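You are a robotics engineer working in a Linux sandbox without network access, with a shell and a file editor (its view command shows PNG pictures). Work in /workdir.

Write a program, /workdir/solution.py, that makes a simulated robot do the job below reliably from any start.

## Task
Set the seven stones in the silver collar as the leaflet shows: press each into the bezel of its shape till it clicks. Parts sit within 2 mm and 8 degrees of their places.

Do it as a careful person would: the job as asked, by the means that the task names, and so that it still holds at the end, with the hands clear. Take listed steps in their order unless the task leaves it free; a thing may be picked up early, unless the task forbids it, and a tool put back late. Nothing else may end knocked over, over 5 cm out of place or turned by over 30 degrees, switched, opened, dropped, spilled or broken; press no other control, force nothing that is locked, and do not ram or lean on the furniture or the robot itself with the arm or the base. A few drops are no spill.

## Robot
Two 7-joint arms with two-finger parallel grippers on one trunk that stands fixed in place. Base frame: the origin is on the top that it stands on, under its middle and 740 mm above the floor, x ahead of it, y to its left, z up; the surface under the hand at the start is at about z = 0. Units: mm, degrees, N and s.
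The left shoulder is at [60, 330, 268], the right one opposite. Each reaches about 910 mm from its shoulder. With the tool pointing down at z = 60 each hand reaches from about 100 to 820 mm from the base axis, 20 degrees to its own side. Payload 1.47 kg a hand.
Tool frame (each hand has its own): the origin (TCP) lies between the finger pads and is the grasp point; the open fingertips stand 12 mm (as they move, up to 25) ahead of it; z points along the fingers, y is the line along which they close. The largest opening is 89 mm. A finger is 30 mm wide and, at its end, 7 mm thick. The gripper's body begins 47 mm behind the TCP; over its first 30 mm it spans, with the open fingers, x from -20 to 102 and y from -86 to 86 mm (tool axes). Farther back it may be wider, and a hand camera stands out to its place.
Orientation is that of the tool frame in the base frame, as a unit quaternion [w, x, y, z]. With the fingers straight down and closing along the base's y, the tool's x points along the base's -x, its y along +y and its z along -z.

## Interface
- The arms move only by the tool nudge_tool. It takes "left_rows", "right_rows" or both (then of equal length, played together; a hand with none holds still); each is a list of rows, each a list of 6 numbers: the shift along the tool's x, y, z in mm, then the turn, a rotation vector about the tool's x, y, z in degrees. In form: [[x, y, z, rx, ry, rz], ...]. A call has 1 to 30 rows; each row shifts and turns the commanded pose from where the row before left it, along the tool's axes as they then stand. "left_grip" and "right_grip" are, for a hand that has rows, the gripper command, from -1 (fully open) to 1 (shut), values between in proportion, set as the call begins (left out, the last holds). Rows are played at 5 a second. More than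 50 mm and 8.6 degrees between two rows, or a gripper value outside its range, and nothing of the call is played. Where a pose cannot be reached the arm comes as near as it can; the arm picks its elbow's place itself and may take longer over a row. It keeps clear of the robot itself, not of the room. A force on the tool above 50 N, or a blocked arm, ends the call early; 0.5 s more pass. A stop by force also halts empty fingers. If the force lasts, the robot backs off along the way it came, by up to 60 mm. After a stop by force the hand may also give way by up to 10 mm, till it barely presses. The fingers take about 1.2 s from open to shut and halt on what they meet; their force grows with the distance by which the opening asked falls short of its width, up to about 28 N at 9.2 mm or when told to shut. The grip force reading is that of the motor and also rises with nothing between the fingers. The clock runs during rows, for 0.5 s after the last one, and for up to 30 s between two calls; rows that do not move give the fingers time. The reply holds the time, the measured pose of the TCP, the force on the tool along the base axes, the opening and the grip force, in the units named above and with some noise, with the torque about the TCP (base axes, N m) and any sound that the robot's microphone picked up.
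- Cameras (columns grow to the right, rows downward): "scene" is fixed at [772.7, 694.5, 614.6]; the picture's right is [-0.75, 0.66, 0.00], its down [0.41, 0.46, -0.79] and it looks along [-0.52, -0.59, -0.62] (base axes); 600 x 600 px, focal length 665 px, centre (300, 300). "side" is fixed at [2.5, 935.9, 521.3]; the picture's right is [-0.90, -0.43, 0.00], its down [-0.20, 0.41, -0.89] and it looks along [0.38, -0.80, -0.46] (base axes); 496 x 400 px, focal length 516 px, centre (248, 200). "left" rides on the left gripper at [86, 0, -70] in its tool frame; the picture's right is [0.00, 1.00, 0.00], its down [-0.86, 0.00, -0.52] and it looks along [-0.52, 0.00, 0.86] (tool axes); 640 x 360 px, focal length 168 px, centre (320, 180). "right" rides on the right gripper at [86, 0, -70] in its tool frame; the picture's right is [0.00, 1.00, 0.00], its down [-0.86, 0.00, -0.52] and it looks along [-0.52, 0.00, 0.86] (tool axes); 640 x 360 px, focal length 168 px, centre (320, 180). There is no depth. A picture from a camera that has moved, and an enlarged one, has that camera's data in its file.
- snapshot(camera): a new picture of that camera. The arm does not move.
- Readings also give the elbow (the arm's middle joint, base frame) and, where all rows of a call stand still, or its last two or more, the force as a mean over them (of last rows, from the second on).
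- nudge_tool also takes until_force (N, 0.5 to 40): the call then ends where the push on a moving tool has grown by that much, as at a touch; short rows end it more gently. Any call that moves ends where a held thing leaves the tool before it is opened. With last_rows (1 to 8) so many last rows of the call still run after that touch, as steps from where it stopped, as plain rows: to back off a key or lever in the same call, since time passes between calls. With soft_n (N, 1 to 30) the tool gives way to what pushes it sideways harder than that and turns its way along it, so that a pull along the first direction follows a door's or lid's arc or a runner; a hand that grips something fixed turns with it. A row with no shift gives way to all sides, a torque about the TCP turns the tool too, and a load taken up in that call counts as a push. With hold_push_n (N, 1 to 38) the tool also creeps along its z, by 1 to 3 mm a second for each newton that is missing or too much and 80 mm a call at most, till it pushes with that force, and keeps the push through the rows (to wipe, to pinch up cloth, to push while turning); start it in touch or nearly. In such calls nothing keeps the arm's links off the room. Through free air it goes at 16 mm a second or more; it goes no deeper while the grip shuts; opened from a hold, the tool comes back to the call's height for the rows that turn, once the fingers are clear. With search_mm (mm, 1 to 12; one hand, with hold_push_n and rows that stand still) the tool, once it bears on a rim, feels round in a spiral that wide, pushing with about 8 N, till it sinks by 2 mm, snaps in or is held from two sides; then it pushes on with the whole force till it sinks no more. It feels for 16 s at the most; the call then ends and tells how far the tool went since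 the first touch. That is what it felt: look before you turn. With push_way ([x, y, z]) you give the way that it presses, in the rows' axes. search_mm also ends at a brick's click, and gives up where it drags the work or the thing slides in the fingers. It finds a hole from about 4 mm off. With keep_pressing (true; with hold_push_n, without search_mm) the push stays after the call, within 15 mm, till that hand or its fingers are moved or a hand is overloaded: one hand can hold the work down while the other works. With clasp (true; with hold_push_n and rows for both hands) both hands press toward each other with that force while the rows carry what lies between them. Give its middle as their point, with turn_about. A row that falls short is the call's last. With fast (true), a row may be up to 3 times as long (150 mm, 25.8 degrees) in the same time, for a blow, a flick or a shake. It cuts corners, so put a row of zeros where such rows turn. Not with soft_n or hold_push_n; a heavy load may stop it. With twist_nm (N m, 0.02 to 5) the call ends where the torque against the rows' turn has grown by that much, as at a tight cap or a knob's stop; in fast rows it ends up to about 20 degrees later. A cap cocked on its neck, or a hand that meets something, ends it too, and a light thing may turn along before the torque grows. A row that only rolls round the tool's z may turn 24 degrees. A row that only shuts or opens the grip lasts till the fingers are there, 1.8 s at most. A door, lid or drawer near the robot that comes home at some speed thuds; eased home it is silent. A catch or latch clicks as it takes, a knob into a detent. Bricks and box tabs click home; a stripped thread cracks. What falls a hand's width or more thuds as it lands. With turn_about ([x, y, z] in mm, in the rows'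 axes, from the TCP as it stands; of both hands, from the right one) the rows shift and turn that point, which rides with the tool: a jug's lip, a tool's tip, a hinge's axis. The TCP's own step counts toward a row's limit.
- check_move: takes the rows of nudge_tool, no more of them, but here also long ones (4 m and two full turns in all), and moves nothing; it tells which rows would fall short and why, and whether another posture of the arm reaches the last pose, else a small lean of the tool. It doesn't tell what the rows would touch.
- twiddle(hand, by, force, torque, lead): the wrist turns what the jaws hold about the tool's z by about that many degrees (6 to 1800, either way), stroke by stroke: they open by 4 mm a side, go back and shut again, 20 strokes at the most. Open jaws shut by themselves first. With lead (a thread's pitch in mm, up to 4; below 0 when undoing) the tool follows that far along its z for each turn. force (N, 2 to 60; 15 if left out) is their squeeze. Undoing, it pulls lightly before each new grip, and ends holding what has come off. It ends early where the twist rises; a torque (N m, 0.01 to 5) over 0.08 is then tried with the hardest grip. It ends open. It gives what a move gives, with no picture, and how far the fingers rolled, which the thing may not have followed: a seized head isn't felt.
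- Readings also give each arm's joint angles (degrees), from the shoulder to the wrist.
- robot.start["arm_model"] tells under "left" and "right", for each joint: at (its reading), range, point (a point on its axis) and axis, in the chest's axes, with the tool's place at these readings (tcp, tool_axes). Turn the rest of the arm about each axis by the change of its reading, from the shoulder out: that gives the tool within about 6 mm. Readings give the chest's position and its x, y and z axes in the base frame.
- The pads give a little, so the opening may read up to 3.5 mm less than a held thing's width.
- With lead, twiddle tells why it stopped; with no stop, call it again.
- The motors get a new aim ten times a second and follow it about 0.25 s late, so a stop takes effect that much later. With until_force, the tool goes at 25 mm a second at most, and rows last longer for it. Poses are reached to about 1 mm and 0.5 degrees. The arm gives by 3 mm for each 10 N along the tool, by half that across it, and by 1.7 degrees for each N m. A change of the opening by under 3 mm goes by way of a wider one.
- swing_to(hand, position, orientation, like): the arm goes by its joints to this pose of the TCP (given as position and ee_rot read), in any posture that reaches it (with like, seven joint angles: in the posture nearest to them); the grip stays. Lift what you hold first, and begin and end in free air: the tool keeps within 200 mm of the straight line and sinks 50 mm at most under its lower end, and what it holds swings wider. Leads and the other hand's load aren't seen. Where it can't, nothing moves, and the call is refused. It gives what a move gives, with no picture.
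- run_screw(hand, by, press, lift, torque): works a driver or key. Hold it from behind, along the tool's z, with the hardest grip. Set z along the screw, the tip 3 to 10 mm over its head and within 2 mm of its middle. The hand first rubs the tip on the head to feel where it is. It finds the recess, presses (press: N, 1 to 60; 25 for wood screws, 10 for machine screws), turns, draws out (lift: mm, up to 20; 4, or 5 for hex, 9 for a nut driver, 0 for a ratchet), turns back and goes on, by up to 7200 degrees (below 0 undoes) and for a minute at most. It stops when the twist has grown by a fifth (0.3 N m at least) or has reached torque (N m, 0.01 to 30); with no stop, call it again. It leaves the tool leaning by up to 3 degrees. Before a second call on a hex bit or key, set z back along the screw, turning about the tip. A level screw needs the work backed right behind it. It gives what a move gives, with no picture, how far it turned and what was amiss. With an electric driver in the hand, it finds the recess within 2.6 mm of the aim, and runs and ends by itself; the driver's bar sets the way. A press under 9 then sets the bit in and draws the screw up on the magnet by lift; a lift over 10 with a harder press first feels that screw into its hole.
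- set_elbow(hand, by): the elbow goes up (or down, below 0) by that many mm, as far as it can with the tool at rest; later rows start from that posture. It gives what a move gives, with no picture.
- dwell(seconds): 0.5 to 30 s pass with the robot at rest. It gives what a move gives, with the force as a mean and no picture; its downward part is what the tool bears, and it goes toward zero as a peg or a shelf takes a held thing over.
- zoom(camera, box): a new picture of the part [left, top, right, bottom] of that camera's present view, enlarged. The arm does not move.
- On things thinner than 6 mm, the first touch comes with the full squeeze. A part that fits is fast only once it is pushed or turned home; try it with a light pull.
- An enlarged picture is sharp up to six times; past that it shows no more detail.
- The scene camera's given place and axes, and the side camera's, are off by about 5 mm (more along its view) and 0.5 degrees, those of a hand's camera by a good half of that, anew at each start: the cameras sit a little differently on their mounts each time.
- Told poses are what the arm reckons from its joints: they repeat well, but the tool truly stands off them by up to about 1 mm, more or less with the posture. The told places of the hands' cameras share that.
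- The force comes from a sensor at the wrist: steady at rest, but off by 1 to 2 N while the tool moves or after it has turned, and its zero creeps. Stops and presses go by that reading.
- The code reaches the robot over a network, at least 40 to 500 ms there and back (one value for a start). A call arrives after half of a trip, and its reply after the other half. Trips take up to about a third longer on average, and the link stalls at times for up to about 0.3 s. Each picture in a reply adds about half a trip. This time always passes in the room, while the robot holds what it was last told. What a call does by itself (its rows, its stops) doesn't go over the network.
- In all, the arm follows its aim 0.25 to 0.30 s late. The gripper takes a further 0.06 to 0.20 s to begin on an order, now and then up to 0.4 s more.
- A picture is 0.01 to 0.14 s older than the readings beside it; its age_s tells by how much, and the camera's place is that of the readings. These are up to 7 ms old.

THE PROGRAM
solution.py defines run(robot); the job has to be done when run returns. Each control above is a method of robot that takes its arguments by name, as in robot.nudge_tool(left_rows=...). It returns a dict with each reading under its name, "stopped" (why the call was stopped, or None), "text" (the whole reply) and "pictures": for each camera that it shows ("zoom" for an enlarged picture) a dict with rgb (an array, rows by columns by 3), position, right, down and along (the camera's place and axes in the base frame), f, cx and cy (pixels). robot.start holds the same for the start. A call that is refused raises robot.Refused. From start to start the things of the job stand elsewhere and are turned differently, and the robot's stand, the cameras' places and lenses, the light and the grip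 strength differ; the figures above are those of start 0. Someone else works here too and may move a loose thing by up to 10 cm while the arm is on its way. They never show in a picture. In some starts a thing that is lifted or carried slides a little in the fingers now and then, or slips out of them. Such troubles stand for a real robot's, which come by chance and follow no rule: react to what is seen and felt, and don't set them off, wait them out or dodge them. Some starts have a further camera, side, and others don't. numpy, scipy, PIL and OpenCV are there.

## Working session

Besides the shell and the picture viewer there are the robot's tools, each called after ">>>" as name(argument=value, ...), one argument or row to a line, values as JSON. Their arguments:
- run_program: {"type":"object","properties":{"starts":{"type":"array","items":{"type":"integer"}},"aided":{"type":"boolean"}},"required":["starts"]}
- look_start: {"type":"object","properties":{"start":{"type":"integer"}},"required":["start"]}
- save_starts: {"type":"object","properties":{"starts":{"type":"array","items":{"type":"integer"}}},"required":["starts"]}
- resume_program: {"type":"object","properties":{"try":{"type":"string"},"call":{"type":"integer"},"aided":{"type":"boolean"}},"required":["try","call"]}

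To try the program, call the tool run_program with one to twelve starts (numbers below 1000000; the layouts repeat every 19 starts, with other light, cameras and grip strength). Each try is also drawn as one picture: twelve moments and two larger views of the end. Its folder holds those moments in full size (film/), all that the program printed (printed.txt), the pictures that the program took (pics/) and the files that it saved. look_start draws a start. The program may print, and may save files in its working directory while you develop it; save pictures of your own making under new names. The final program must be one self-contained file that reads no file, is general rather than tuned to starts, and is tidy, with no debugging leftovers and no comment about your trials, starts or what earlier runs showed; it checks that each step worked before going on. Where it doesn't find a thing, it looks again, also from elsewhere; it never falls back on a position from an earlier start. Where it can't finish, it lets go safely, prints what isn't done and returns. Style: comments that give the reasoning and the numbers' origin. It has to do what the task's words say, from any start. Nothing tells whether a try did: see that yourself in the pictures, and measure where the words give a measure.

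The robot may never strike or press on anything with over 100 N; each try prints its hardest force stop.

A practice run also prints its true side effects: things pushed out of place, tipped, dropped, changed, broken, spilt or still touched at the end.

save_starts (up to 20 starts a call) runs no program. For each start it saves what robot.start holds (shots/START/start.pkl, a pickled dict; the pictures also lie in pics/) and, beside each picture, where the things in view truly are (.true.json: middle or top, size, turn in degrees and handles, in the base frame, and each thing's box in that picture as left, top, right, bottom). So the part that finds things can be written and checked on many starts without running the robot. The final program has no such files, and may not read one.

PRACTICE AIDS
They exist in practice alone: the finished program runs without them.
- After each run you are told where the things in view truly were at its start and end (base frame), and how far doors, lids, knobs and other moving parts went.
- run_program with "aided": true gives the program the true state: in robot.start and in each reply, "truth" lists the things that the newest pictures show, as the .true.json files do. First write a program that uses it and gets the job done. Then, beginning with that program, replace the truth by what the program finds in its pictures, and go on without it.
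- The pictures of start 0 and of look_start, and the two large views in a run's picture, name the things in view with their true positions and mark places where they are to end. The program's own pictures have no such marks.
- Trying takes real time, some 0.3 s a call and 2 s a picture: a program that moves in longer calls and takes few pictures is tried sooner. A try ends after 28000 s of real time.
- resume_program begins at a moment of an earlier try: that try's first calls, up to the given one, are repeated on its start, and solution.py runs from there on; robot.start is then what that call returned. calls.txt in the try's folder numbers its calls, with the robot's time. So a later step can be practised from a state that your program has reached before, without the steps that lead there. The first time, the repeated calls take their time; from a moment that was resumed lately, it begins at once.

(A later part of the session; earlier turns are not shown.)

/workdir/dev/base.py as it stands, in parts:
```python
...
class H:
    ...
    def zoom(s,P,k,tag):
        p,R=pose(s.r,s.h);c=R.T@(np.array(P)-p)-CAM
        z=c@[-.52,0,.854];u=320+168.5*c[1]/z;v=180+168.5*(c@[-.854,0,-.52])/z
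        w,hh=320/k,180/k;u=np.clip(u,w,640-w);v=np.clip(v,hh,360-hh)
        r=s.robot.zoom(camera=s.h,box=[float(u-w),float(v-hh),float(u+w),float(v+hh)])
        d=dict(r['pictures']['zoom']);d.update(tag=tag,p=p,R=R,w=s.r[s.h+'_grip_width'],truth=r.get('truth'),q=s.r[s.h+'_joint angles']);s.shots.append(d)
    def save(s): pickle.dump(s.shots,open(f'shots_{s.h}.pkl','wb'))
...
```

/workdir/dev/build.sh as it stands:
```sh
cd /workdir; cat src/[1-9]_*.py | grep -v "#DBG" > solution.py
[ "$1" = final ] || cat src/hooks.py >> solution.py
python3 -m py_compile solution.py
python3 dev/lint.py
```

```bash
cd /workdir; cp solution.py dev/final_v1.py; bash dev/build.sh; cat src/5_job.py
```

```text
# ---------------------------------------------------------------- the job

PUSH = 7    # N: a stone clicks at about 4; much more makes the collar creep


class Job:
    def __init__(self, robot):
        self.link = Link(robot)
        self.arms = [Arm(self.link, "left"), Arm(self.link, "right")]
        self.arm = self.arms[0]     # one works at a time, the other rests
        self.site = None

    def fly(self, pose):
        if self.site is None or not self.arm.go(pose, self.site):
            self.arm.soar(pose)

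    def use(self, arm):
        if arm is not self.arm:
            self.fly(self.arm.aloft())
            self.arm = arm
        if abs(arm.joints[2]) > 70:     # the upper arm winds up on long swings, and then runs into its stops
            self.fly(arm.aloft())
            with suppress(Setback):
                arm.untwist()

    # Finding things

    def outlooks(self):
        """Pictures of the table from aloft: one from each hand, then more and more from other places."""
        views = []
        for terms in ((280, 0, 90), (380, -60, 0), (280, 0, 0), (500, -35, -60)):
            for arm in sorted(self.arms, key=lambda arm: arm is not self.arm):
                with suppress(Setback):     # a picture serves from wherever the hand got to
                    self.use(arm)
                    self.fly(arm.aloft(*terms))
                views.append(arm.look(lattice([0, 850], [0, 1.6 * arm.shoulder[1]], [0])))
                arm.note_room(views[-1])
            yield views

    def set_up(self):
        for views in self.outlooks():
            collar = find_board(views)
            leaflet = None if collar is None else find_leaflet(views, collar)
            if leaflet is not None:
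                self.site = self.site or Site(collar, leaflet, [arm.shoulder for arm in self.arms])
                self.site.collar, self.site.leaflet = collar, leaflet
                if all(self.calibrate(arm) for arm in self.arms[::-1]):
                    self.site.stones.clear()
                    self.site.note_stones(views)
                    return
        raise Setback("the collar and its leaflet were not found")

    def collar_views(self, rolls):
        arm, site = self.arm, self.site
        middle = place(site.collar, [35, 0, 0])[:2]
        for roll in np.array(rolls) * np.sign(arm.shoulder[1]):
            yaw = bearing(middle - arm.shoulder) + roll
            if arm.go(level(*middle - 40 * heading(yaw), 115, yaw) @ DOWN, site):
                yield arm.look(place(site.collar, at_height(PLATE[PLATE[:, 0] < 95], 0)))

    def calibrate(self, arm):
        """Seen from all round, the bezels give both the collar's pose and the camera's true place."""
        self.use(arm)
        site = self.site
        views = list(self.collar_views([110, 35, -35, -110]))
        if len(views) < 2:
            return False
        for view in views:
            view.hidden |= view.cover(site.set_stones())

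        def to_cameras(x):
            collar = site.collar @ level(x[0], x[1], 0, x[2])
            return [inv(frame(x[3:6], x[6:9])) @ view.from_base @ frame(slack[:3]) @ collar @ frame(turn=slack[3:])
                    for view, slack in zip(views, x[9:].reshape(-1, 6))]

        spread = [10, 10, 5, 4, 4, 4, .2, .2, .2] + [.1, .1, .1, .02, .02, .02] * len(views)
        walls = [seat.wall for seat in SEATS]
        x, share = fit_edges(views, walls, to_cameras, spread, (9, 7, 5, 3, 1.5, .8, .8), gold_edge)
        if share < .5:
            return False
        site.collar = site.board = site.collar @ level(x[0], x[1], 0, x[2])
        arm.mount = arm.mount @ frame(x[3:6], x[6:9])
        site.redraw()
        return True

    def choose(self, kind):
        """The most promising loose stone of a kind. If none is known, search from aloft, then on the board."""
        site = self.site
        searches = self.outlooks()
        while not any(stone.kind == kind for stone in site.stones):
            views = next(searches, None)
            if views is None:
                site.stones.append(Stone(kind, place(site.board, [*BOARD.mean(0), 6])))
            else:
                site.note_stones(views[-2:])
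        return min((stone for stone in site.stones if stone.kind == kind),
                   key=lambda stone: (stone.tries // 2, -stone.weight))

    def viewpoints(self, middle):
        """Poses over a stone that have it in view, each with the camera's side and a cost."""
        arm = self.arm
        outward = bearing(middle[:2] - arm.shoulder)
        for back, roll in product((15, -25, 60, 110), range(-120, 121, 20)):
            way = heading(outward + roll)
            out = middle[:2] + back * way - arm.shoulder
            pose = arm.from_terms([norm(out), bearing(out), max(middle[2], 12) + 62 + .4 * abs(back),
                                   wrap(outward + roll - bearing(out)), 0, arm.easy_lean(norm(out))])
            u, v = arm.lens.pixels(place(inv(pose @ arm.camera), middle)) - arm.lens.centre
            if abs(u) < 200 and -140 < v < 0 or abs(u) < 30 and 0 <= v < 90:   # above or between the fingers
                eye = (pose @ arm.camera)[:3, 3]
                blocked = sum(self.site.headroom(np.linspace(foot, eye, 60)[2:20]) < 0
                              for foot in middle + at_height(15 * NORMALS[::4], -3))
                yield pose, roll, abs(back - 15) + 40 * blocked

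    def hover(self, stone, before=None):
        """Go to a viewpoint, about 80 degrees round from the one before. Returns the camera's side."""
        arm, site = self.arm, self.site
        now = arm.to_terms(arm.pose)[3]

        def cost(option):
            _, roll, own = option
            if before is None:      # each new try begins from another side
                return own + .2 * abs(roll - now) + .5 * abs(abs(roll) - (40 + 40 * stone.tries) % 120)
            return own + 2 * abs(abs(roll - before) - 80) + .2 * abs(roll)

        site.redraw(without=stone)
        for pose, roll, _ in sorted(self.viewpoints(stone.middle), key=cost):
            if ((before is None or abs(roll - before) >= 40)
                    and arm.can_hold(pose, site, hand_points(OPEN, 30), 8) and arm.go(pose, site)):
                return roll
        raise Setback(f"the {arm.side} hand gets no view of the {stone.kind} stone")

    def close_up(self, stone):
        """A picture of a loose stone. The board's top is higher than one on the table, so it may hide a part."""
        view = self.arm.look(stone.middle + lattice([-20, 20], [-20, 20], [0]))
        if not self.site.on_board(stone.middle, 0):
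            view.hidden |= view.cover([place(self.site.board, at_height(BOARD, BOARD_TOP - FLOOR))])
        return view

    def study(self, stone):
        """See what lies around the stone by now, then measure it from two sides."""
        arm, site = self.arm, self.site
        roll = self.hover(stone)
        site.note_stones([arm.look(stone.middle + lattice([-120, 120], [-120, 120], [0]))], stone.middle)
        if stone not in site.stones:
            raise Setback(f"the {stone.kind} stone is not where it was expected")
        views = [self.close_up(stone)]
        self.hover(stone, roll)
        views.append(self.close_up(stone))
        site.note_mats(views, stone)
        site.redraw(without=stone)
        # Glare and mirroring can spoil a view, but a poor fit is taken only once other sides have been tried.
        pose = measure_stone(views, stone.kind, stone.middle, site, .5 if stone.tries < 2 else .35)
        if pose is None:
            raise Setback(f"the {stone.kind} stone's outline is unclear")
        stone.middle = place(pose, BODY[stone.kind]).mean(0)
        if stone.kind == "round":       # with the board's heading, it can be pinched right beside the board
            return pose @ level(0, 0, 0, bearing((inv(pose) @ site.board)[:, 0]))
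        return pose

    # Handling a stone

    def pick(self, stone, grasp):
        arm, site = self.arm, self.site
        site.misses.append(grasp.tool)      # till the stone is up
        arm.nudge(STILL, grasp.opening)
        arm.must_go(withdrawn(grasp.tool, APPROACH), site, grasp.opening)
        pose = recheck_stone(self.close_up(stone), stone.kind, grasp.tool @ grasp.hold)
        if pose is None:
            raise Setback(f"the {stone.kind} stone no longer lies as it was measured")
        if not all(arm.feel_to(withdrawn(grasp.tool_for(pose), height)) for height in (5, 0)):
            raise Setback(f"the fingers met something beside the {stone.kind} stone")
        arm.nudge(STILL, 0)
        hold = inv(arm.pose) @ pose
        hold[1, 3] = grasp.hold[1, 3]       # the fingers centre it
        arm.grasp = replace(grasp, tool=arm.pose, hold=hold)
        site.stones.remove(stone)
        arm.travel(arm.line(arm.grasp.lifted(), 12))
        site.misses.clear()
        if site.seat_under(stone.kind, pose):   # it may have popped as it came out
            self.link.count_anew()

    def line_up(self, seat):
        """The tool's pose for this seat. Stone and bezel are measured in the same
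        picture, so that the arm's and the camera's errors cancel."""
        arm, site, grasp = self.arm, self.site, self.arm.grasp
        arm.must_go(sighting_pose(grasp.tool_for(site.collar @ seat.pose)), site)
        view = arm.look(np.vstack([place(site.collar @ seat.pose, at_height(32 * NORMALS, 0)),
                                   place(arm.pose @ grasp.hold, 1.4 * BODY[seat.kind])]))
        fingers = view.hidden
        if seat.kind == "square":       # its sides lie along the pads, within the margin of their mask
            view.hidden = np.zeros_like(fingers)
        # The pads set the heading of all but the teardrop, which they hold by its round belly.
        held = recheck_stone(view, seat.kind, arm.pose @ grasp.hold, may_turn=seat.kind == "teardrop")
        if held is None or abs(arm.opening - grasp.width) > 1.5:
            raise Setback(f"the {seat.kind} stone sits badly in the fingers")
        grasp.hold = inv(arm.pose) @ held
        view.hidden = fingers | view.cover([place(held, BODY[seat.kind])] + site.set_stones())
        collar = recheck_collar(view, site.collar, seat)
        if collar is None:
            raise Setback("the bezels are not where they were")
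        site.collar = collar
        return grasp.tool_for(collar @ seat.pose)

    def insert(self, seat):
        """Put the held stone into its bezel's mouth, let go, and press it home."""
        arm = self.arm
        for _ in range(3):
            goal = self.line_up(seat)
            arm.travel(arm.line(raised(goal, 20)) + [raised(goal, height) for height in (16, 12, 9)])
            arm.travel(arm.line(raised(goal, RIM + 1.5), 2))
            arm.press(PUSH)
            if arm.pose[2, 3] - goal[2, 3] > RIM / 2 and not self.link.clicked:
                arm.press(PUSH + 3, search_mm=3)    # only when needed, as it drags the collar about
            if arm.pose[2, 3] - goal[2, 3] < RIM - 1 or self.link.clicked:
                pose = arm.pose @ arm.grasp.hold
                self.press_home(self.release(), pose, seat)
                return
            arm.rise(goal[2, 3] + 20)
        raise Setback(f"the {seat.kind} stone stays on its bezel's rim")

    def press_on(self, pose, force):
        """Press on the dome of a stone in a bezel with the shut fingertips."""
        arm = self.arm
        home = level(*pose[:2, 3], FLOOR + TOP + tip_length(0), bearing(arm.pose[:, 0])) @ DOWN
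        arm.nudge(STILL, 0)
        arm.must_go(raised(home, 8), self.site, 0)
        arm.feel_to(home)       # a hard press that begins in free air overshoots
        arm.press(force)
        arm.rise()

    def press_home(self, stone, pose, seat):
        """Press till the stone has clicked and has stayed so with the hand lifted off."""
        link, site = self.link, self.site
        for force in (PUSH, 1.5 * PUSH, 2.5 * PUSH):
            self.press_on(pose, force)
            if link.clicked:
                break
        for other in site.filled:
            if link.pops and not link.clicked:      # it may have been another stone that popped
                self.press_on(site.collar @ other.pose, PUSH)
        clicked = link.clicked
        link.count_anew()
        if not clicked:
            raise Setback(f"the {seat.kind} stone has not clicked")
        site.stones.remove(stone)
        site.filled.append(seat)
        site.redraw()

    def release(self):
        """Let go and rise. Returns the stone, listed where it should lie now."""
        arm, site, grasp = self.arm, self.site, self.arm.grasp
        middle = place(arm.pose @ grasp.hold, BODY[grasp.kind]).mean(0)
        middle[2] = site.heights[site.cells(middle)] + TOP / 2
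        site.stones.append(Stone(grasp.kind, middle))
        arm.let_go()
        arm.rise()
        return site.stones[-1]

    def lay_down(self, goal):
        self.arm.must_go(raised(goal, 20), self.site)
        self.arm.feel_to(raised(goal, -.5))
        self.release()

    def tip_over(self, stone, start, end):
        arm = self.arm
        arm.nudge(STILL, 0)
        arm.must_go(raised(start, APPROACH), self.site, 0)
        if not (arm.feel_to(start) and arm.feel_to(end)):
            raise Setback(f"the {stone.kind} stone does not tip over")
        stone.middle[:2] += (end - start)[:2, 3]
        arm.rise()

    def recover(self):
        """After a setback, get the hand empty and clear: a stone goes on the disc, or else straight down."""
        arm, site = self.arm, self.site
        with suppress(Setback):
            if arm.holding:
                arm.rise()
                goal = spot_on_disc(replace(arm.grasp, tool=arm.pose), arm.joints, arm, site)
                if goal is not None:
                    self.lay_down(goal)
        with suppress(Setback):
            if arm.holding:
                arm.feel_to(raised(arm.pose, -site.headroom(place(arm.pose, arm.grasp.points()))))
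        with suppress(Setback):
            if arm.grasp:
                self.release()
            arm.rise()

    # The whole

    def arm_for(self, stone):
        """The nearer arm (on the board, the one that is out); at every third try the other, if it gets there."""
        reach = {arm: norm(stone.middle[:2] - arm.shoulder) for arm in self.arms}
        lead = 400 * self.site.on_board(stone.middle, 0)
        first, other = sorted(self.arms, key=lambda arm: reach[arm] - lead * (arm is self.arm))
        return other if stone.tries % 3 == 2 and reach[first] > 200 and reach[other] < 800 else first

    def advance(self, kind):
        """Take one stone a step further: into its bezel, or else onto its base or the disc."""
        site = self.site
        stone = self.choose(kind)
        try:
            self.use(self.arm_for(stone))
            pose = self.study(stone)
        finally:
            stone.tries += 1
        # A stone that lies down in a bezel is pressed once more; else it gets a better look
        # on the disc. But one that has clicked must stay: it would lift the collar with it.
        seat = site.seat_under(kind, pose)
        if seat and (self.link.clicked or stone.tries == 1 and pose[2, 3] < FLOOR + RIM / 2 and tilt_of(pose) < 8):
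            self.press_home(stone, pose, seat)
        elif not seat and (plan := plan_setting(kind, pose, self.arm, site)):
            self.pick(stone, plan[0])
            self.insert(plan[1])
        elif stone.tries % 3 and (plan := plan_tipping(kind, pose, self.arm, site)):
            self.tip_over(stone, *plan)
        elif plan := plan_laying(kind, pose, self.arm, site):
            self.pick(stone, plan[0])
            self.lay_down(plan[1] @ plan[0].hold @ inv(self.arm.grasp.hold))
        else:
            raise Setback(f"the {self.arm.side} hand finds no grip on the {kind} stone")

    def inspect(self):
        """Look at the finished collar; a seat counts as empty again if its stone shows from no side."""
        doubtful = list(self.site.filled)
        for view in self.collar_views([0, 60, -60]):
            for seat in list(doubtful):
                if view.stone_mask(seat.kind)[view.cover([place(self.site.collar, seat.stone)])].mean() > .5:
                    doubtful.remove(seat)
            if not doubtful:
                return True
        self.site.filled = [seat for seat in self.site.filled if seat not in doubtful]
        return False

    def set_all(self):
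        rounds = [0] * len(SEATS)
        while len(self.site.filled) < len(SEATS) or not self.inspect():
            kind = next(seat.kind for seat in SEATS if seat not in self.site.filled)
            rounds[len(self.site.filled)] += 1
            if max(rounds) > 25:
                raise Setback(f"the next {kind} stone could not be set")
            try:
                if rounds[len(self.site.filled)] % 8 == 0:      # something else may have been moved
                    self.set_up()
                self.advance(kind)
            except Setback as setback:
                print(f"Trying again: {setback}.")
                self.recover()


def run(robot):
    job = Job(robot)
    try:
        job.set_up()
        job.set_all()
        print("All seven stones are set.")
    except Setback as setback:
        unset = [seat.kind for seat in SEATS if job.site is None or seat not in job.site.filled]
        print(f"Not done: {setback}. Not set: {', '.join(unset) or 'none'}.")
        job.recover()
    with suppress(Setback):
        job.fly(job.arm.aloft())
```

>>> run_program(
  starts=[2003],
  aided=true,
)

```text
start 2003: the program ran to its end; ended at 700 s after 456 calls; force stops 0; side effects: none; picture: runs/034_start2003/film.png
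truly, at the start (base frame, mm): teardrop stone middle [254.0, 222.0, 6.0], turned 141.0 degrees; oval stone middle [335.0, 312.0, 11.0], turned -164.0 degrees; oval stone middle [456.0, -154.0, 6.0], turned 90.0 degrees; square stone middle [179.0, 163.0, 6.0], turned 74.0 degrees; square stone middle [381.0, -73.0, 6.0], turned 172.0 degrees; round stone middle [453.0, 310.0, 11.0], turned 137.0 degrees; round stone middle [437.0, 263.0, 11.0], turned 114.0 degrees; beige stone mat middle [340.0, -165.0, 3.0], turned -90.0 degrees; leaflet middle [592.0, -20.0, 133.0], turned -90.0 degrees; silver collar middle [363.0, 70.0, 25.0], turned -90.0 degrees; beige stone mat middle [383.0, 300.0, 3.0], turned -113.0 degrees
truly, at the end (base frame, mm): teardrop stone middle [297.0, 71.0, 31.0], turned -90.0 degrees; oval stone middle [311.0, 112.0, 31.0], turned -90.0 degrees; oval stone middle [310.0, 30.0, 31.0], turned -91.0 degrees; square stone middle [338.0, 4.0, 31.0], turned 90.0 degrees; square stone middle [339.0, 138.0, 31.0], turned 89.0 degrees; round stone middle [370.0, -6.0, 31.0], turned 93.0 degrees; round stone middle [371.0, 147.0, 31.0], turned 69.0 degrees; beige stone mat middle [383.0, 300.0, 3.0], turned -113.0 degrees
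Trying again: the square stone is no longer in the fingers.
All seven stones are set.
```

```bash
cd /workdir/runs/033_start2003; ls pics | grep -v json | tr '\n' ' '; echo; python3 - <<'E'
t0=0;out=[]
for l in open('calls.txt'):
    n,t,_,c=l.split()[:4]; t=float(t); out.append(f"{n}{c[0]}:{t-t0:.1f}"); t0=t
print(' '.join(out))
E
ls film
```

```text
000_left.png 000_right.png 000_scene.png 000_side.png 019_zoom.png 042_zoom.png 052_zoom.png 057_zoom.png 061_zoom.png 067_zoom.png 080_zoom.png 085_zoom.png 089_zoom.png 093_zoom.png 101_zoom.png 102_zoom.png 108_zoom.png 117_zoom.png 132_zoom.png 133_zoom.png 138_zoom.png 144_zoom.png 152_zoom.png 167_zoom.png 168_zoom.png 174_zoom.png 181_zoom.png 191_zoom.png 213_zoom.png 214_zoom.png 218_zoom.png 225_zoom.png 229_zoom.png 233_zoom.png 234_zoom.png 238_zoom.png 246_zoom.png 256_zoom.png 271_zoom.png 272_zoom.png 275_zoom.png 281_zoom.png 292_zoom.png 293_zoom.png 296_zoom.png 304_zoom.png 318_zoom.png 319_zoom.png 324_zoom.png 329_zoom.png 337_zoom.png 359_zoom.png 360_zoom.png 366_zoom.png 371_zoom.png 385_zoom.png 386_zoom.png 390_zoom.png 395_zoom.png 402_zoom.png 417_zoom.png 418_zoom.png 422_zoom.png 428_zoom.png 435_zoom.png 450_zoom.png 451_zoom.png 455_zoom.png 460_zoom.png 468_zoom.png 483_zoom.png 
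1s:1.4 2s:1.5 3s:1.3 4n:2.1 5n:2.2 6n:2.1 7n:1.9 8s:1.3 9n:1.8 10n:1.9 11s:1.3 12n:1.9 13s:1.2 14n:1.9 15z:0.4 16s:1.7 17s:1.5 18s:1.3 19n:2.0 20s:1.3 21s:1.5 22s:1.4 23s:1.4 24n:2.1 25n:2.0 26n:2.1 27n:1.9 28n:1.8 29n:2.0 30n:1.9 31s:1.3 32n:1.8 33z:0.4 34s:3.4 35s:1.5 36s:1.3 37c:0.4 38n:2.7 39s:1.4 40n:2.7 41z:0.4 42c:0.6 43n:2.1 44n:2.2 45z:0.3 46c:0.5 47n:2.9 48z:0.4 49c:0.6 50n:2.0 51n:2.1 52s:1.4 53z:0.3 54c:1.0 55n:2.9 56n:2.8 57n:2.9 58n:2.7 59c:0.4 60n:2.7 61s:1.5 62n:2.7 63z:0.3 64c:0.6 65n:2.0 66n:2.1 67z:0.4 68c:0.5 69n:3.0 70z:0.3 71c:0.6 72n:2.1 73n:2.1 74z:0.4 75c:1.1 76n:2.6 77n:2.5 78n:2.5 79s:1.3 80z:0.3 81z:0.6 82c:0.5 83n:2.4 84s:1.2 85n:2.2 86z:0.3 87c:2.7 88n:2.1 89c:0.4 90n:2.6 91n:2.8 92n:2.6 93s:1.4 94z:0.4 95n:3.5 96n:1.4 97n:1.6 98n:2.0 99c:0.4 100n:2.4 101n:2.4 102n:2.3 103n:1.3 104n:1.6 105c:0.3 106n:2.1 107z:0.3 108z:0.8 109c:0.5 110n:2.3 111n:2.1 112z:0.4 113c:1.0 114n:1.9 115c:0.4 116n:2.1 117z:0.4 118n:3.5 119n:1.5 120n:1.6 121n:1.6 122c:0.4 123n:2.1 124z:0.4 125n:2.3 126n:1.7 127n:2.5 128n:1.7 129n:1.6 130n:1.6 131c:0.4 132n:1.3 133n:1.7 134n:2.5 135n:1.2 136c:0.4 137n:2.6 138z:0.4 139z:0.6 140c:0.5 141n:2.2 142s:1.4 143n:2.1 144z:0.3 145c:1.0 146n:1.9 147c:0.5 148n:2.0 149s:1.3 150z:0.4 151n:3.3 152n:1.5 153n:1.8 154n:1.8 155c:0.4 156n:2.1 157s:1.4 158n:2.1 159z:0.3 160n:2.3 161n:1.7 162n:2.5 163n:2.1 164n:1.5 165n:1.5 166c:0.4 167n:1.3 168n:1.7 169n:2.4 170n:1.3 171c:0.5 172n:2.6 173s:1.3 174n:2.5 175c:0.3 176n:2.5 177s:1.6 178n:2.2 179z:0.4 180z:0.5 181c:0.6 182n:2.3 183n:2.1 184z:0.3 185c:2.7 186n:2.1 187c:0.4 188n:3.0 189n:2.9 190z:0.4 191n:1.5 192c:0.4 193n:2.7 194z:0.3 195c:0.6 196n:2.5 197z:0.3 198z:0.7 199c:0.6 200n:2.5 201n:2.3 202z:0.5 203c:1.0 204n:1.9 205c:0.4 206n:2.8 207n:3.0 208n:2.6 209z:0.4 210n:3.5 211n:1.5 212n:1.6 213n:1.9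 214c:0.3 215n:2.5 216n:2.5 217n:2.5 218z:0.4 219n:2.3 220n:1.5 221n:2.5 222n:1.9 223n:1.5 224n:1.6 225c:0.4 226n:1.3 227n:1.6 228n:2.5 229n:1.3 230c:0.4 231n:2.4 232z:0.4 233z:0.6 234c:0.5 235n:2.1 236z:0.4 237c:2.9 238n:2.1 239c:0.4 240n:2.3 241n:2.1 242z:0.4 243n:3.3 244n:1.6 245n:1.7 246n:1.2 247n:1.4 248n:1.7 249c:0.4 250n:2.7 251n:2.6 252z:0.4 253z:0.5 254c:0.6 255n:2.3 256z:0.4 257c:3.2 258n:2.1 259c:0.4 260n:2.5 261n:2.6 262n:2.5 263z:0.5 264n:3.5 265n:1.5 266n:1.5 267n:1.8 268c:0.5 269n:2.3 270s:1.3 271n:2.4 272n:1.3 273n:1.6 274c:0.3 275n:2.1 276z:0.5 277z:0.6 278c:0.5 279n:2.2 280n:2.2 281s:1.4 282z:0.5 283c:0.9 284n:1.9 285c:0.4 286n:1.3 287z:0.3 288n:3.5 289n:1.6 290n:1.6 291n:1.5 292c:0.4 293n:2.3 294z:0.4 295n:2.4 296n:1.6 297n:2.5 298n:1.7 299n:1.4 300n:1.5 301c:0.4 302n:1.3 303n:1.7 304n:2.5 305n:1.3 306c:0.3 307n:2.6 308n:2.5 309s:1.4 310n:2.5 311c:0.4 312n:2.8 313n:2.8 314s:1.3 315z:0.3 316z:0.7 317c:0.5 318n:2.3 319n:2.1 320s:1.4 321z:0.4 322c:2.6 323n:2.4 324c:0.4 325n:2.0 326z:0.5 327n:3.5 328n:1.5 329n:1.5 330n:1.9 331c:0.4 332n:2.1 333n:2.1 334n:2.4 335n:1.3 336n:1.6 337c:0.4 338n:2.1 339z:0.4 340z:0.6 341c:0.5 342n:2.1 343n:2.1 344z:0.3 345c:0.9 346n:1.9 347c:0.4 348n:2.2 349z:0.4 350n:3.3 351n:1.5 352n:1.5 353n:1.6 354c:0.4 355n:2.1 356z:0.4 357n:2.4 358n:1.7 359n:2.4 360n:1.8 361n:1.5 362n:1.7 363c:0.3 364n:1.3 365n:1.7 366n:2.5 367n:1.3 368c:0.4 369n:2.3 370z:0.4 371z:0.6 372c:0.7 373n:2.1 374n:2.1 375z:0.3 376c:1.6 377n:1.9 378c:0.3 379n:2.1 380z:0.4 381n:3.5 382n:1.5 383n:1.7 384n:1.8 385c:0.4 386n:2.8 387z:0.4 388n:2.4 389n:1.5 390n:2.5 391n:1.7 392n:1.5 393n:1.7 394c:0.3 395n:1.3 396n:1.7 397n:2.5 398n:1.3 399c:0.4 400n:1.8 401z:0.4 402z:0.5 403c:0.6 404n:2.3 405n:2.0 406z:0.4 407c:1.6 408n:1.9 409c:0.4 410n:2.2 411z:0.3 412n:3.3 413n:1.5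 414n:1.7 415n:1.9 416c:0.4 417n:2.3 418n:2.3 419z:0.3 420n:2.4 421n:1.8 422n:2.5 423n:1.9 424n:1.5 425n:1.7 426c:0.3 427n:1.2 428n:1.7 429n:2.7 430n:1.2 431c:0.5 432n:2.0 433z:0.3 434c:0.6 435n:2.5 436n:2.5 437n:2.2
00_0s.png
01_24s.png
02_58s.png
03_81s.png
04_118s.png
05_153s.png
06_216s.png
07_270s.png
08_377s.png
09_469s.png
10_609s.png
11_669s.png
```

```bash
cd /workdir/dev; cat sp; cat lg; ./sp 034 2003 | cut -c1-220 | head -70
```

```text
#!/bin/bash
grep -E "STONE|PLAN lay|PLAN set.*hold|PLAN tip|\] SET |SETBACK in adv|FLIP|CRASH" /workdir/runs/$(printf %03d $1)_start$2/log.txt | sed -E 's/ +/ /g; s/array//g; s/cpu.*//; s/hold \[[^]]*\]//; s/SETBACK in advance the/!!/; s/np.float64//g; s/\.[0-9]*( |\]|,)/\1/g; s/[()'"'"']//g; s/ [0-9]+s\]/]/; s/truetilt/T/; s/tooltilt/tt/; s/ +,/,/g; s/ +/ /g; s/-0\b/0/g; s/err \[ ?0 0 0 ?\] //; s/STONE //' | cut -c1-130
#!/bin/bash
# lg run start [from to] : brief log, or full between call numbers
f=$(printf "/workdir/runs/%03d_start$2/log.txt" $1)
if [ -z "$3" ]; then grep -v '   \. \|  edges\| match \|] stones\|SETBACK in advance' $f | sed 's/array//g; s/np.float64//g; s/  */ /g' | cut -c1-${W:-190}
else awk -v a=$3 -v b=$4 '{n=substr($1,2)+0} n>=a && n<=b' $f | grep -v '  edges' | sed "s/array//g; s/np.float64//g; s/  */ /g; s/'//g; s/_grip//; s/ nudge//; s/stopped: stopped in row [0-9]* ([a-z ]*)://; s/; the commanded pose is now the measured one//; s/the [a-z]* tool went since the first touch*/went/; s/, or is held from two sides//" | cut -c1-${W:-260}; figrep: /workdir/runs/028_start2003/log.txt: No such file or directory
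```

```bash
cd /workdir; cat > solution.py <<'E'
def run(robot):
    print(robot.start.get("stopped"), robot.start["text"][:900])
E
```

```text
(no output)
```

>>> resume_program(
  try="033_start2003",
  call=246,
)

```text
start 2003: the program ran to its end; ended at 382 s after 0 calls; force stops 1, the hardest at 50 N; side effects: none; picture: runs/035_start2003/film.png
truly, at the start (base frame, mm): teardrop stone middle [254.0, 222.0, 6.0], turned 141.0 degrees; oval stone middle [335.0, 312.0, 11.0], turned -164.0 degrees; oval stone middle [456.0, -154.0, 6.0], turned 90.0 degrees; square stone middle [179.0, 163.0, 6.0], turned 74.0 degrees; square stone middle [381.0, -73.0, 6.0], turned 172.0 degrees; round stone middle [453.0, 310.0, 11.0], turned 137.0 degrees; round stone middle [437.0, 263.0, 11.0], turned 114.0 degrees; beige stone mat middle [340.0, -165.0, 3.0], turned -90.0 degrees; leaflet middle [592.0, -20.0, 133.0], turned -90.0 degrees; silver collar middle [363.0, 70.0, 25.0], turned -90.0 degrees; beige stone mat middle [383.0, 300.0, 3.0], turned -113.0 degrees
truly, at the end (base frame, mm): teardrop stone middle [296.0, 70.0, 31.0], turned -89.0 degrees; oval stone middle [310.0, 111.0, 31.0], turned -89.0 degrees; oval stone middle [310.0, 29.0, 31.0], turned -87.0 degrees; square stone middle [179.0, 163.0, 6.0], turned 74.0 degrees; square stone middle [382.0, -73.0, 6.0], turned 171.0 degrees; round stone middle [453.0, 310.0, 11.0], turned 137.0 degrees; round stone middle [437.0, 263.0, 11.0], turned 114.0 degrees; beige stone mat middle [340.0, -165.0, 3.0], turned -90.0 degrees; silver collar middle [363.0, 70.0, 25.0], turned -90.0 degrees; leaflet middle [592.0, -20.0, 133.0], turned -90.0 degrees; beige stone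 mat middle [383.0, 300.0, 3.0], turned -113.0 degrees
stopped in row 2 (right hand): the held thing left the tool; the commanded pose is now the measured one time: 381.5
left_position: [312.6, 448.5, 419.7]
left_ee_rot: [0.0, 0.536, 0.844, 0.003]
left_ft_force: [0.6, 2.3, -2.0]
left_ft_torque: [-0.34, 0.09, -0.01]
left_grip_width: 88.8
left_grasp_force: 0.1
left_joint angles: [-15.4, -35.3, -5.8, 116.4, -3.6, 98.5, 94.6]
left_elbow: [-64.0, 301.0, 537.0]
right_position: [380.0, -81.1, 38.5]
right_ee_rot: [-0.005, 0.752, 0.659, 0.007]
right_ft_force: [-0.1, 0.1, 0.0]
right_ft_torque: [-0.02, -0.01, -0.01]
right_grip_width: 0.0
right_grasp_force: 22.8
right_joint angles: [17.9, 9.2, 19.0, 143.0, -5.2, 27.7, -41.1]
right_elbow: [146.0, -284.1, 548.9]
right joints allow a turn about the tool's z of: [220.0, -170.0]
chest position: [-0.1, 0.0, 268.0]
chest axes: [[1.0, 0.0, 0.0], [0.0, 1.0, 0.0], [0.0, 0.0, 1.0]]
stops so far: 1, the hardest at 50 N
stopped in row 2 (right hand): the held thing left the tool; the commanded pose is now the measured
```

```bash
cd /workdir; cat > solution.py <<'E'
def run(robot):
    s = robot.start
    print(s.get("stopped"), s.get("stops so far"), s["left_position"], s["right_position"], s["left_ft_force"], s["right_ft_force"], s["right_grip_width"])
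E
```

```text
(no output)
```

>>> resume_program(
  try="033_start2003",
  call=245,
)

```text
start 2003: the program ran to its end; ended at 380 s after 0 calls; force stops 1, the hardest at 50 N; side effects: collar square1 is still touched; picture: runs/036_start2003/film.png
truly, at the start (base frame, mm): teardrop stone middle [254.0, 222.0, 6.0], turned 141.0 degrees; oval stone middle [335.0, 312.0, 11.0], turned -164.0 degrees; oval stone middle [456.0, -154.0, 6.0], turned 90.0 degrees; square stone middle [179.0, 163.0, 6.0], turned 74.0 degrees; square stone middle [381.0, -73.0, 6.0], turned 172.0 degrees; round stone middle [453.0, 310.0, 11.0], turned 137.0 degrees; round stone middle [437.0, 263.0, 11.0], turned 114.0 degrees; beige stone mat middle [340.0, -165.0, 3.0], turned -90.0 degrees; leaflet middle [592.0, -20.0, 133.0], turned -90.0 degrees; silver collar middle [363.0, 70.0, 25.0], turned -90.0 degrees; beige stone mat middle [383.0, 300.0, 3.0], turned -113.0 degrees
truly, at the end (base frame, mm): teardrop stone middle [296.0, 70.0, 31.0], turned -89.0 degrees; oval stone middle [310.0, 111.0, 31.0], turned -89.0 degrees; oval stone middle [310.0, 29.0, 31.0], turned -87.0 degrees; square stone middle [179.0, 163.0, 6.0], turned 74.0 degrees; square stone middle [382.0, -73.0, 6.0], turned 171.0 degrees; round stone middle [453.0, 310.0, 11.0], turned 137.0 degrees; round stone middle [437.0, 263.0, 11.0], turned 114.0 degrees; beige stone mat middle [340.0, -165.0, 3.0], turned -90.0 degrees; silver collar middle [363.0, 70.0, 25.0], turned -90.0 degrees; leaflet middle [592.0, -20.0, 133.0], turned -90.0 degrees; beige stone mat middle [383.0, 300.0, 3.0], turned -113.0 degrees
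stopped in row 1 (right hand): the force on the tool passed its limit at 50 N (the readings are from after the stop); the commanded pose is now the measured one 1, the hardest at 50 N [312.6, 448.4, 419.7] [380.2, -81.1, 36.2] [0.3, 2.3, -1.6] [-0.2, -0.4, 0.5] 0.0
```

```bash
cd /workdir; cat > solution.py <<'E'
def run(robot):
    s = robot.start
    print(s["text"][:1000])
    robot.zoom(camera="right", box=[200, 130, 440, 265])
    robot.snapshot(camera="right")
E
python3 - <<'E'
from PIL import Image
d='/workdir/runs/033_start2003/pics/'
ims=[Image.open(d+f'{n}_zoom.png').convert('RGB').resize((640,360)) for n in (271,272,275,281,292,304)]
o=Image.new('RGB',(1280,1080))
for i,m in enumerate(ims): o.paste(m,((i%2)*640,(i//2)*360))
o.save('/workdir/dev/m2003.png')
E
cat src/4_grasp.py
```

```text
# ---------------------------------------------------------------- grasps

APPROACH = 40   # this much higher, the open fingertips are above all the stones, set ones too
LEANS = range(-35, 61, 5)   # about the line of closing; beyond, the camera or the gripper's body meets the ground
FALL = 5        # the most that a stone may be let fall, where the fingers' corners keep it off the ground


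@dataclass
class Grasp:
    kind: str
    tool: np.ndarray    # the tool's pose as it grips
    hold: np.ndarray    # the stone's pose in the tool's frame
    width: float
    opening: float      # before it grips

    def points(self):
        return np.vstack([hand_points(self.width), place(self.hold, BODY[self.kind])])

    def tool_for(self, stone_pose):
        return stone_pose @ inv(self.hold)

    def lifted(self):
        """High enough for the stone to pass over those that are set."""
        return withdrawn(self.tool, max(FLOOR + TOP + 9 - place(self.tool, self.points())[:, 2].min(), 15))


def sighting_pose(tool):
    """Up and back from a pose in a bezel, so far that the camera sees the bezel ahead of the stone."""
    return frame(np.r_[-25 * heading(bearing(tool[:, 0])), 22]) @ tool


def pinches(kind):
    """The ways to pinch a stone's wall: a frame between the two lines of touch, at the
    height of the stone's centre of mass; the width; and how far the lines are staggered."""
    for angle in range(0, 360, 15):
        spun = level(0, 0, 0, angle)
        along, across = (OUTLINE[kind] @ spun[:2, :2]).T
        touch = [along[abs(across - end) < .05].mean() for end in (across.min(), across.max())]
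        if np.ptp(touch) < .45 * np.ptp(across):    # within the pads' friction
            middle = spun @ frame((np.mean(touch), (across.min() + across.max()) / 2, 5.5))
            yield middle, round(np.ptp(across), 1), np.ptp(touch)


def bite(hold, width, stagger):
    """How much of the wall's height the pads cover, on the worse side; hold is that of a pinch's frame."""
    lines = place(hold, lattice([-stagger / 2, stagger / 2], [0], np.arange(.1, WALL, .2) - 5.5))
    beyond = np.maximum([abs(lines[:, 0]) - 11, lines[:, 2] - tip_length(width) + 4], 0)
    return .2 * (norm(beyond, axis=0) < 4).reshape(2, -1).sum(1).min()


def fall_from(grasp, lean):
    """How far the stone falls if it is let go at this lean, with a corner of the fingers 1 over the ground."""
    up = (DOWN @ frame(turn=(0, lean, 0)))[2, :3]
    lowest = (place(grasp.hold, BODY[grasp.kind]) @ up).min()
    return max(lowest - (finger_points(grasp.width, grasp.width, 1.2) @ up).min() + 1, 0)


def alike(a, b):
    """Whether two poses of the tool put the fingers in about the same places."""
    return norm(a[:3, 3] - b[:3, 3]) < 20 and abs(a[:3, 1] @ b[:3, 1]) > .9 and a[:3, 2] @ b[:3, 2] > .97


def grasps_for(kind, pose, arm, site, tilt_to_lay=0):
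    """Grasps that the arm can get to with the fingers clear, best first, each with the arm's angles there.

    They allow the stone to be let go at that tilt or less. For a tilt of 0 they are firm and
    fit for pressing: squarely across the stone's narrowest width, and upright on it.
    """
    options, firm = [], tilt_to_lay == 0
    for number, (middle, width, stagger) in enumerate(pinches(kind)):
        if firm and (stagger > 1 or width > np.ptp(OUTLINE[kind][:, 1]) + .3):
            continue
        for lean in [0] if firm else range(-180, 180, 5):
            axes = DOWN @ frame(turn=(0, lean, 0)) @ frame((0, 0, -tip_length(width)))
            rough = pose @ middle @ axes
            strain = arm.strain(rough)
            lean_to_lay = lean - np.clip(lean, -tilt_to_lay, tilt_to_lay)
            if strain > 90 or abs(rough[2, 1]) > .55 or not LEANS[0] <= lean_to_lay <= LEANS[-1]:
                continue
            misses = sum(alike(rough, miss) for miss in site.misses)
            if firm and misses > 1:     # by way of the disc there are other grasps to try
                continue
            # The narrower the pinch, the less a stone tends to twist out of it.
            strain += 6 * width + lean_to_lay ** 2 / 90 + 40 * misses
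            # At a depth of 0.9 the fingertips are 4.6 over the stone's base, 1 clear of a rim.
            for aside, depth in product((0, 4, -4, 7, -7, 10, -10), (.9, .2) if firm else (3.8, 2.6, 1.4, .3, -.6)):
                tool = axes @ frame((aside, 0, depth + stagger / 2 * abs(axes[0, 2])))
                grasp = Grasp(kind, pose @ middle @ tool, inv(middle @ tool), width, width)
                held, fall = bite(inv(tool), width, stagger), fall_from(grasp, lean_to_lay)
                cost = strain + stagger + 1.5 * abs(aside) - 8 * min(held, 6) + .1 * abs(lean) + 15 * fall
                if held > 1.9 and fall < FALL:
                    # Room inside and outside the open fingers is welcome, but not a must.
                    options += [(cost - 3 * play - 5 * margin, (number, lean), margin,
                                 replace(grasp, opening=width + play))
                                for play, margin in ((10, 4.5), (10, 1.2), (5, 1.2))]
    ruled_out = set()
    for _, attitude, margin, grasp in sorted(options, key=lambda option: option[0]):
        fingers = finger_points(grasp.width, grasp.opening, margin)
        if attitude in ruled_out or site.headroom(place(grasp.tool, fingers)) < .8:
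            continue
        hand, over = hand_points(grasp.opening), withdrawn(grasp.tool, APPROACH)
        found = (all(arm.can_hold(tool, site, hand, 0) for tool in (grasp.tool, over, grasp.lifted()))
                 and arm.route(arm.pose, over, arm.joints, site, hand))
        if found and arm.confirms(found[0][::4] + [over, grasp.tool, grasp.lifted()]):
            yield grasp, found[1]
        else:
            ruled_out.add(attitude)


def can_deliver(grasp, joints, goal, over, arm, site):
    """Whether the held stone can be brought, by way of the pose over, to where the tool is at goal."""
    return (site.headroom(place(goal, finger_points(grasp.width, grasp.width + RELEASE, 1.2))) > .5
            and all(arm.can_hold(tool, site, hand_points(grasp.width), 0) for tool in (goal, over))
            and arm.route(grasp.lifted(), over, joints, site, grasp.points()) is not None)


def plan_setting(kind, pose, arm, site):
    """A grasp and a seat into which it takes the stone; or None."""
    for grasp, joints in islice(grasps_for(kind, pose, arm, site), 12):
        options = []
        for seat, spin in product(site.free_seats(kind), range(0, 360, SYMMETRY[kind])):
            spun = replace(grasp, hold=grasp.hold @ level(0, 0, 0, spin))
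            goal = spun.tool_for(site.collar @ seat.pose)
            options.append((arm.strain(goal) + .05 * norm(goal[:3, 3] - pose[:3, 3]), spun, seat, goal))
        for cost, spun, seat, goal in sorted(options, key=lambda option: option[0]):
            if cost < np.inf and can_deliver(spun, joints, goal, sighting_pose(goal), arm, site):
                return spun, seat
    return None


def plan_tipping(kind, pose, arm, site):
    """Two poses between which the shut fingers push a stone from its side onto its base; or None.

    Touched at two thirds of its height, it topples once that point has gone 9 ahead and 4 up.
    """
    body = place(pose, BODY[kind])
    foot, height = body[:, 2].min(), np.ptp(body[:, 2])
    middle = level(*body.mean(0)[:2], foot + height * 2 / 3 + tip_length(0), bearing(pose[:, 2]))
    landing = site.heights[site.cells(place(middle, [-height, 0, 0]))]
    if abs(tilt_of(pose) - 90) > 15 or abs(landing - foot) > 7:
        return None
    for hand in sorted((level(0, 0, 0, turn) @ DOWN for turn in (90, -90)), key=lambda hand: arm.strain(middle @ hand)):
        # The dome stands 4 before this middle and a finger is 7 thick, so the stroke begins 5 clear.
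        stroke = [middle @ frame(shift) @ hand for shift in ((16, 0, -2), (-4, 0, 4))]
        if all(arm.can_hold(tool, site, hand_points(0), 2) for tool in stroke):
            return stroke
    return None


def spot_on_disc(grasp, joints, arm, site, tilt_to_lay=180):
    """The tool's pose for laying the held stone on the disc; or None.

    Let go at a tilt of up to 35, a stone settles on its base. On its side it
    stands only if let go within about 10 degrees of that, and so on its dome.
    """
    options = []
    for yaw, lean in product(range(0, 360, 15), LEANS):
        tool = site.board @ level(*DISC_MIDDLE, 0, yaw) @ DOWN @ frame(turn=(0, lean, 0))
        pose = tool @ grasp.hold
        tilt, fall = tilt_of(pose), fall_from(grasp, lean)
        if fall < FALL and tilt < tilt_to_lay + 13 and (tilt < 38 or 78 < tilt < 93 or tilt > 168):
            body = place(pose, BODY[grasp.kind])
            if 78 < tilt < 93:      # next, the hand will lean toward the dome, which it does best sideways
                unturned = wrap(bearing(pose[:, 2]) - bearing(tool[:2, 3] - arm.shoulder) - 90, 180)
            else:                   # the wrist may not get round to every heading of the teardrop
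                unturned = wrap(bearing(pose[:, 0]) - bearing(site.collar[:, 0])) * (grasp.kind == "teardrop")
            for aside in [(0, 0), *32 * NORMALS[::8]]:
                shift = np.r_[tool[:2, 3] - body.mean(0)[:2] + aside, DISC_TOP + fall - body[:, 2].min()]
                goal = frame(shift) @ tool
                options.append((arm.strain(goal) + 2 * tilt + 15 * fall + (unturned / 30) ** 2 + norm(aside), goal))
    for cost, goal in sorted(options, key=lambda option: option[0]):
        if cost < np.inf and can_deliver(grasp, joints, goal, raised(goal, 20), arm, site):
            return goal
    return None


def plan_laying(kind, pose, arm, site):
    """A grasp, and the tool's pose in which it lays the stone on the disc; or None.

    The hand leans only so far, so a stone that is upside down is put on its side first.
    Where there is no room to lean, it goes to the disc the way it lies.
    """
    for tilt_to_lay in (25, 90, 180)[:1 + round(tilt_of(pose) / 90)]:
        for grasp, joints in islice(grasps_for(kind, pose, arm, site, tilt_to_lay), 40):
            goal = spot_on_disc(grasp, joints, arm, site, tilt_to_lay)
            if goal is not None:
                return grasp, goal
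    return None
```

>>> resume_program(
  try="033_start2003",
  call=244,
)

```text
start 2003: the program ran to its end; ended at 380 s after 2 calls; force stops 0; side effects: none; picture: runs/037_start2003/film.png
truly, at the start (base frame, mm): teardrop stone middle [254.0, 222.0, 6.0], turned 141.0 degrees; oval stone middle [335.0, 312.0, 11.0], turned -164.0 degrees; oval stone middle [456.0, -154.0, 6.0], turned 90.0 degrees; square stone middle [179.0, 163.0, 6.0], turned 74.0 degrees; square stone middle [381.0, -73.0, 6.0], turned 172.0 degrees; round stone middle [453.0, 310.0, 11.0], turned 137.0 degrees; round stone middle [437.0, 263.0, 11.0], turned 114.0 degrees; beige stone mat middle [340.0, -165.0, 3.0], turned -90.0 degrees; leaflet middle [592.0, -20.0, 133.0], turned -90.0 degrees; silver collar middle [363.0, 70.0, 25.0], turned -90.0 degrees; beige stone mat middle [383.0, 300.0, 3.0], turned -113.0 degrees
truly, at the end (base frame, mm): teardrop stone middle [296.0, 70.0, 31.0], turned -89.0 degrees; oval stone middle [310.0, 111.0, 31.0], turned -89.0 degrees; oval stone middle [310.0, 29.0, 31.0], turned -87.0 degrees; square stone middle [179.0, 163.0, 6.0], turned 74.0 degrees; square stone middle [381.0, -73.0, 6.0], turned 172.0 degrees; round stone middle [453.0, 310.0, 11.0], turned 137.0 degrees; round stone middle [437.0, 263.0, 11.0], turned 114.0 degrees; beige stone mat middle [340.0, -165.0, 3.0], turned -90.0 degrees; silver collar middle [363.0, 70.0, 25.0], turned -90.0 degrees; leaflet middle [592.0, -20.0, 133.0], turned -90.0 degrees; beige stone mat middle [383.0, 300.0, 3.0], turned -113.0 degrees
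time: 378.6
left_position: [312.6, 448.5, 419.7]
left_ee_rot: [0.0, 0.536, 0.844, 0.003]
left_ft_force: [0.3, 2.3, -1.5]
left_ft_torque: [-0.34, 0.05, -0.02]
left_grip_width: 88.8
left_grasp_force: 0.1
left_joint angles: [-15.4, -35.3, -5.8, 116.4, -3.6, 98.5, 94.5]
left_elbow: [-64.0, 301.0, 537.0]
right_position: [378.8, -82.6, 30.9]
right_ee_rot: [-0.004, 0.753, 0.658, 0.003]
right_ft_force: [-0.4, 0.0, 0.1]
right_ft_torque: [0.0, -0.04, 0.01]
right_grip_width: 36.8
right_grasp_force: 0.0
right_joint angles: [18.3, 10.4, 18.5, 143.2, -6.3, 26.6, -40.2]
right_elbow: [152.0, -282.1, 546.9]
right joints allow a turn about the tool's z of: [220.0, -170.0]
chest position: [-0.1, 0.0, 268.0]
chest axes: [[1.0, 0.0, 0.0], [0.0, 1.0, 0.0], [0.0, 0.0, 1.0]]
```

View /workdir/dev/m2003.png

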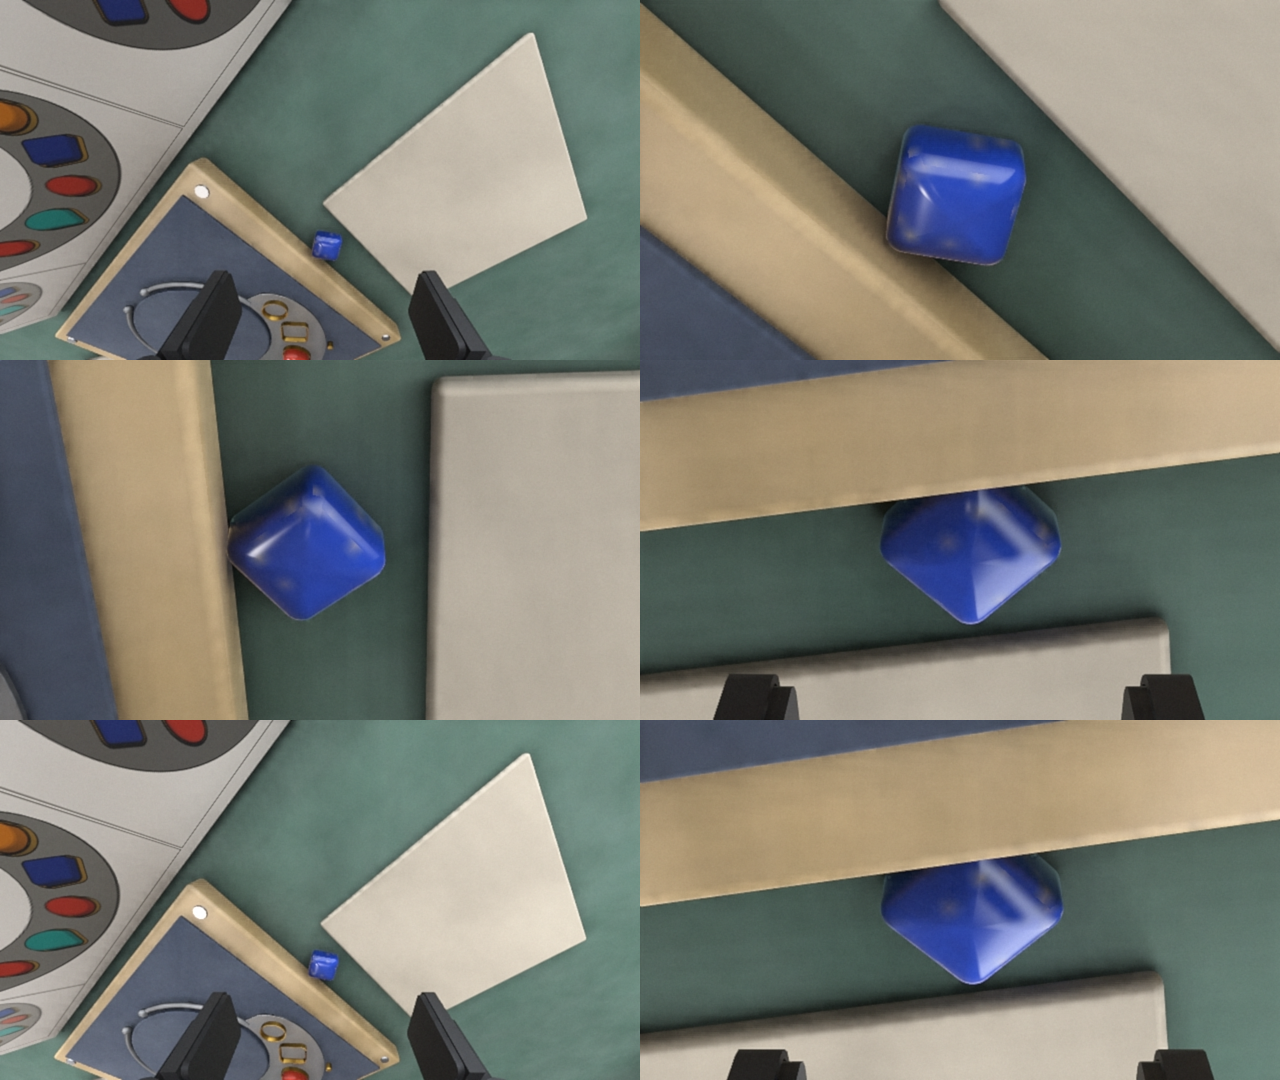

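```bash
cd /workdir/dev; ./sp 34 2003 | cut -c1-200 | grep -n -i -A1 "square" | head -40; grep -n "tip_length" -A4 ../src/1_model.py | head -60; grep -n "MAT_TOP\|^WALL\|WALL,\|TOP =" ../src/1_model.py
```

```text
14:[249] square [179 162 6 ] yaw 29 tilt 0 | dyaw 0 T 0 
15-[250] PLAN lay left w 20 open 30 tt 10, [205, -54, 28, -6, 1, 9], [419, -38, 55, -6, 1, 9] 
16:[272] square [388 68 33 ] yaw 45 tilt 0 | dyaw 0 T 0 
17-[273] PLAN set left w 20 open 30 tt 0, 4, roll, -6 
18:[295] SET square 4
19:[309] square [379 -74 6 ] yaw 37 tilt 0 | err [-1 -1 0 ] dyaw 0 T 0 
20-[310] PLAN lay right w 26 open 36 tt 0, [404, 37, 31, 44, 0, 0 ], [510, 50, 58, -5, 0, 0 ] 
21:[319] !! square stone is no longer in the fingers
22:[329] square [386 -76 6 ] yaw 29 tilt 0 | err [0 -1 0 ] dyaw 0 T 0 
23-[330] PLAN lay right w 26 open 36 tt 15, [411, 37, 29, 51, -11, 9], [513, 50, 56, -5, 1, 14] 
24:[355] square [388 68 33 ] yaw 74 tilt 0 | err [0 -1 0 ] dyaw 0 T 0 
25-[356] PLAN set right w 20 open 30 tt 0, 3, roll, 24 
26:[378] SET square 3
27-[393] round [437 262 11 ] yaw 3 tilt 0 | dyaw 0 T 0 
168:def tip_length(opening):
169-    """How far the fingertips stand ahead of the TCP: they swing on links 55 long."""
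170-    return np.sqrt(55 ** 2 - (opening / 2 - 9) ** 2) - 29.7
171-
172-
--
176:    tip, wide = tip_length(shut), 15 + margin
177-    # A finger is 30 wide with rounded corners, 7 thick at its end and thicker from 18 up.
178-    edge = [(x, 0) for x in np.linspace(4 - wide, wide - 4, 9)]
179-    edge += [(side * (wide - cut), up) for side in (1, -1) for cut, up in ((1.2, 1.2), (0, 4), (0, 10))]
180-    end = [(x, y, tip - up) for x, up in edge for y in np.linspace(shut / 2, opened / 2 + 7 + margin, 5)]
--
193:    tip, half = tip_length(opening), opening / 2
194-    blocks = [lattice([-16, 16], [half - 1.2, half + 8], [-50, tip + .5]),
195-              lattice([-16, 16], [half, half + 15], [-50, tip - 14]),
196-              lattice([-18, 18], [half, half + 45], [-50, tip - 34])]
197-    return [block * [1, side, 1] for block in blocks for side in (1, -1)]
104:WALL, TOP = 8.5, 12.6       # a stone is an upright wall with a low dome on it
147:FLOOR, BOARD_TOP, DISC_TOP, MAT_TOP = 24.0, 21.6, 27.2, 5.0     # heights over the table
```

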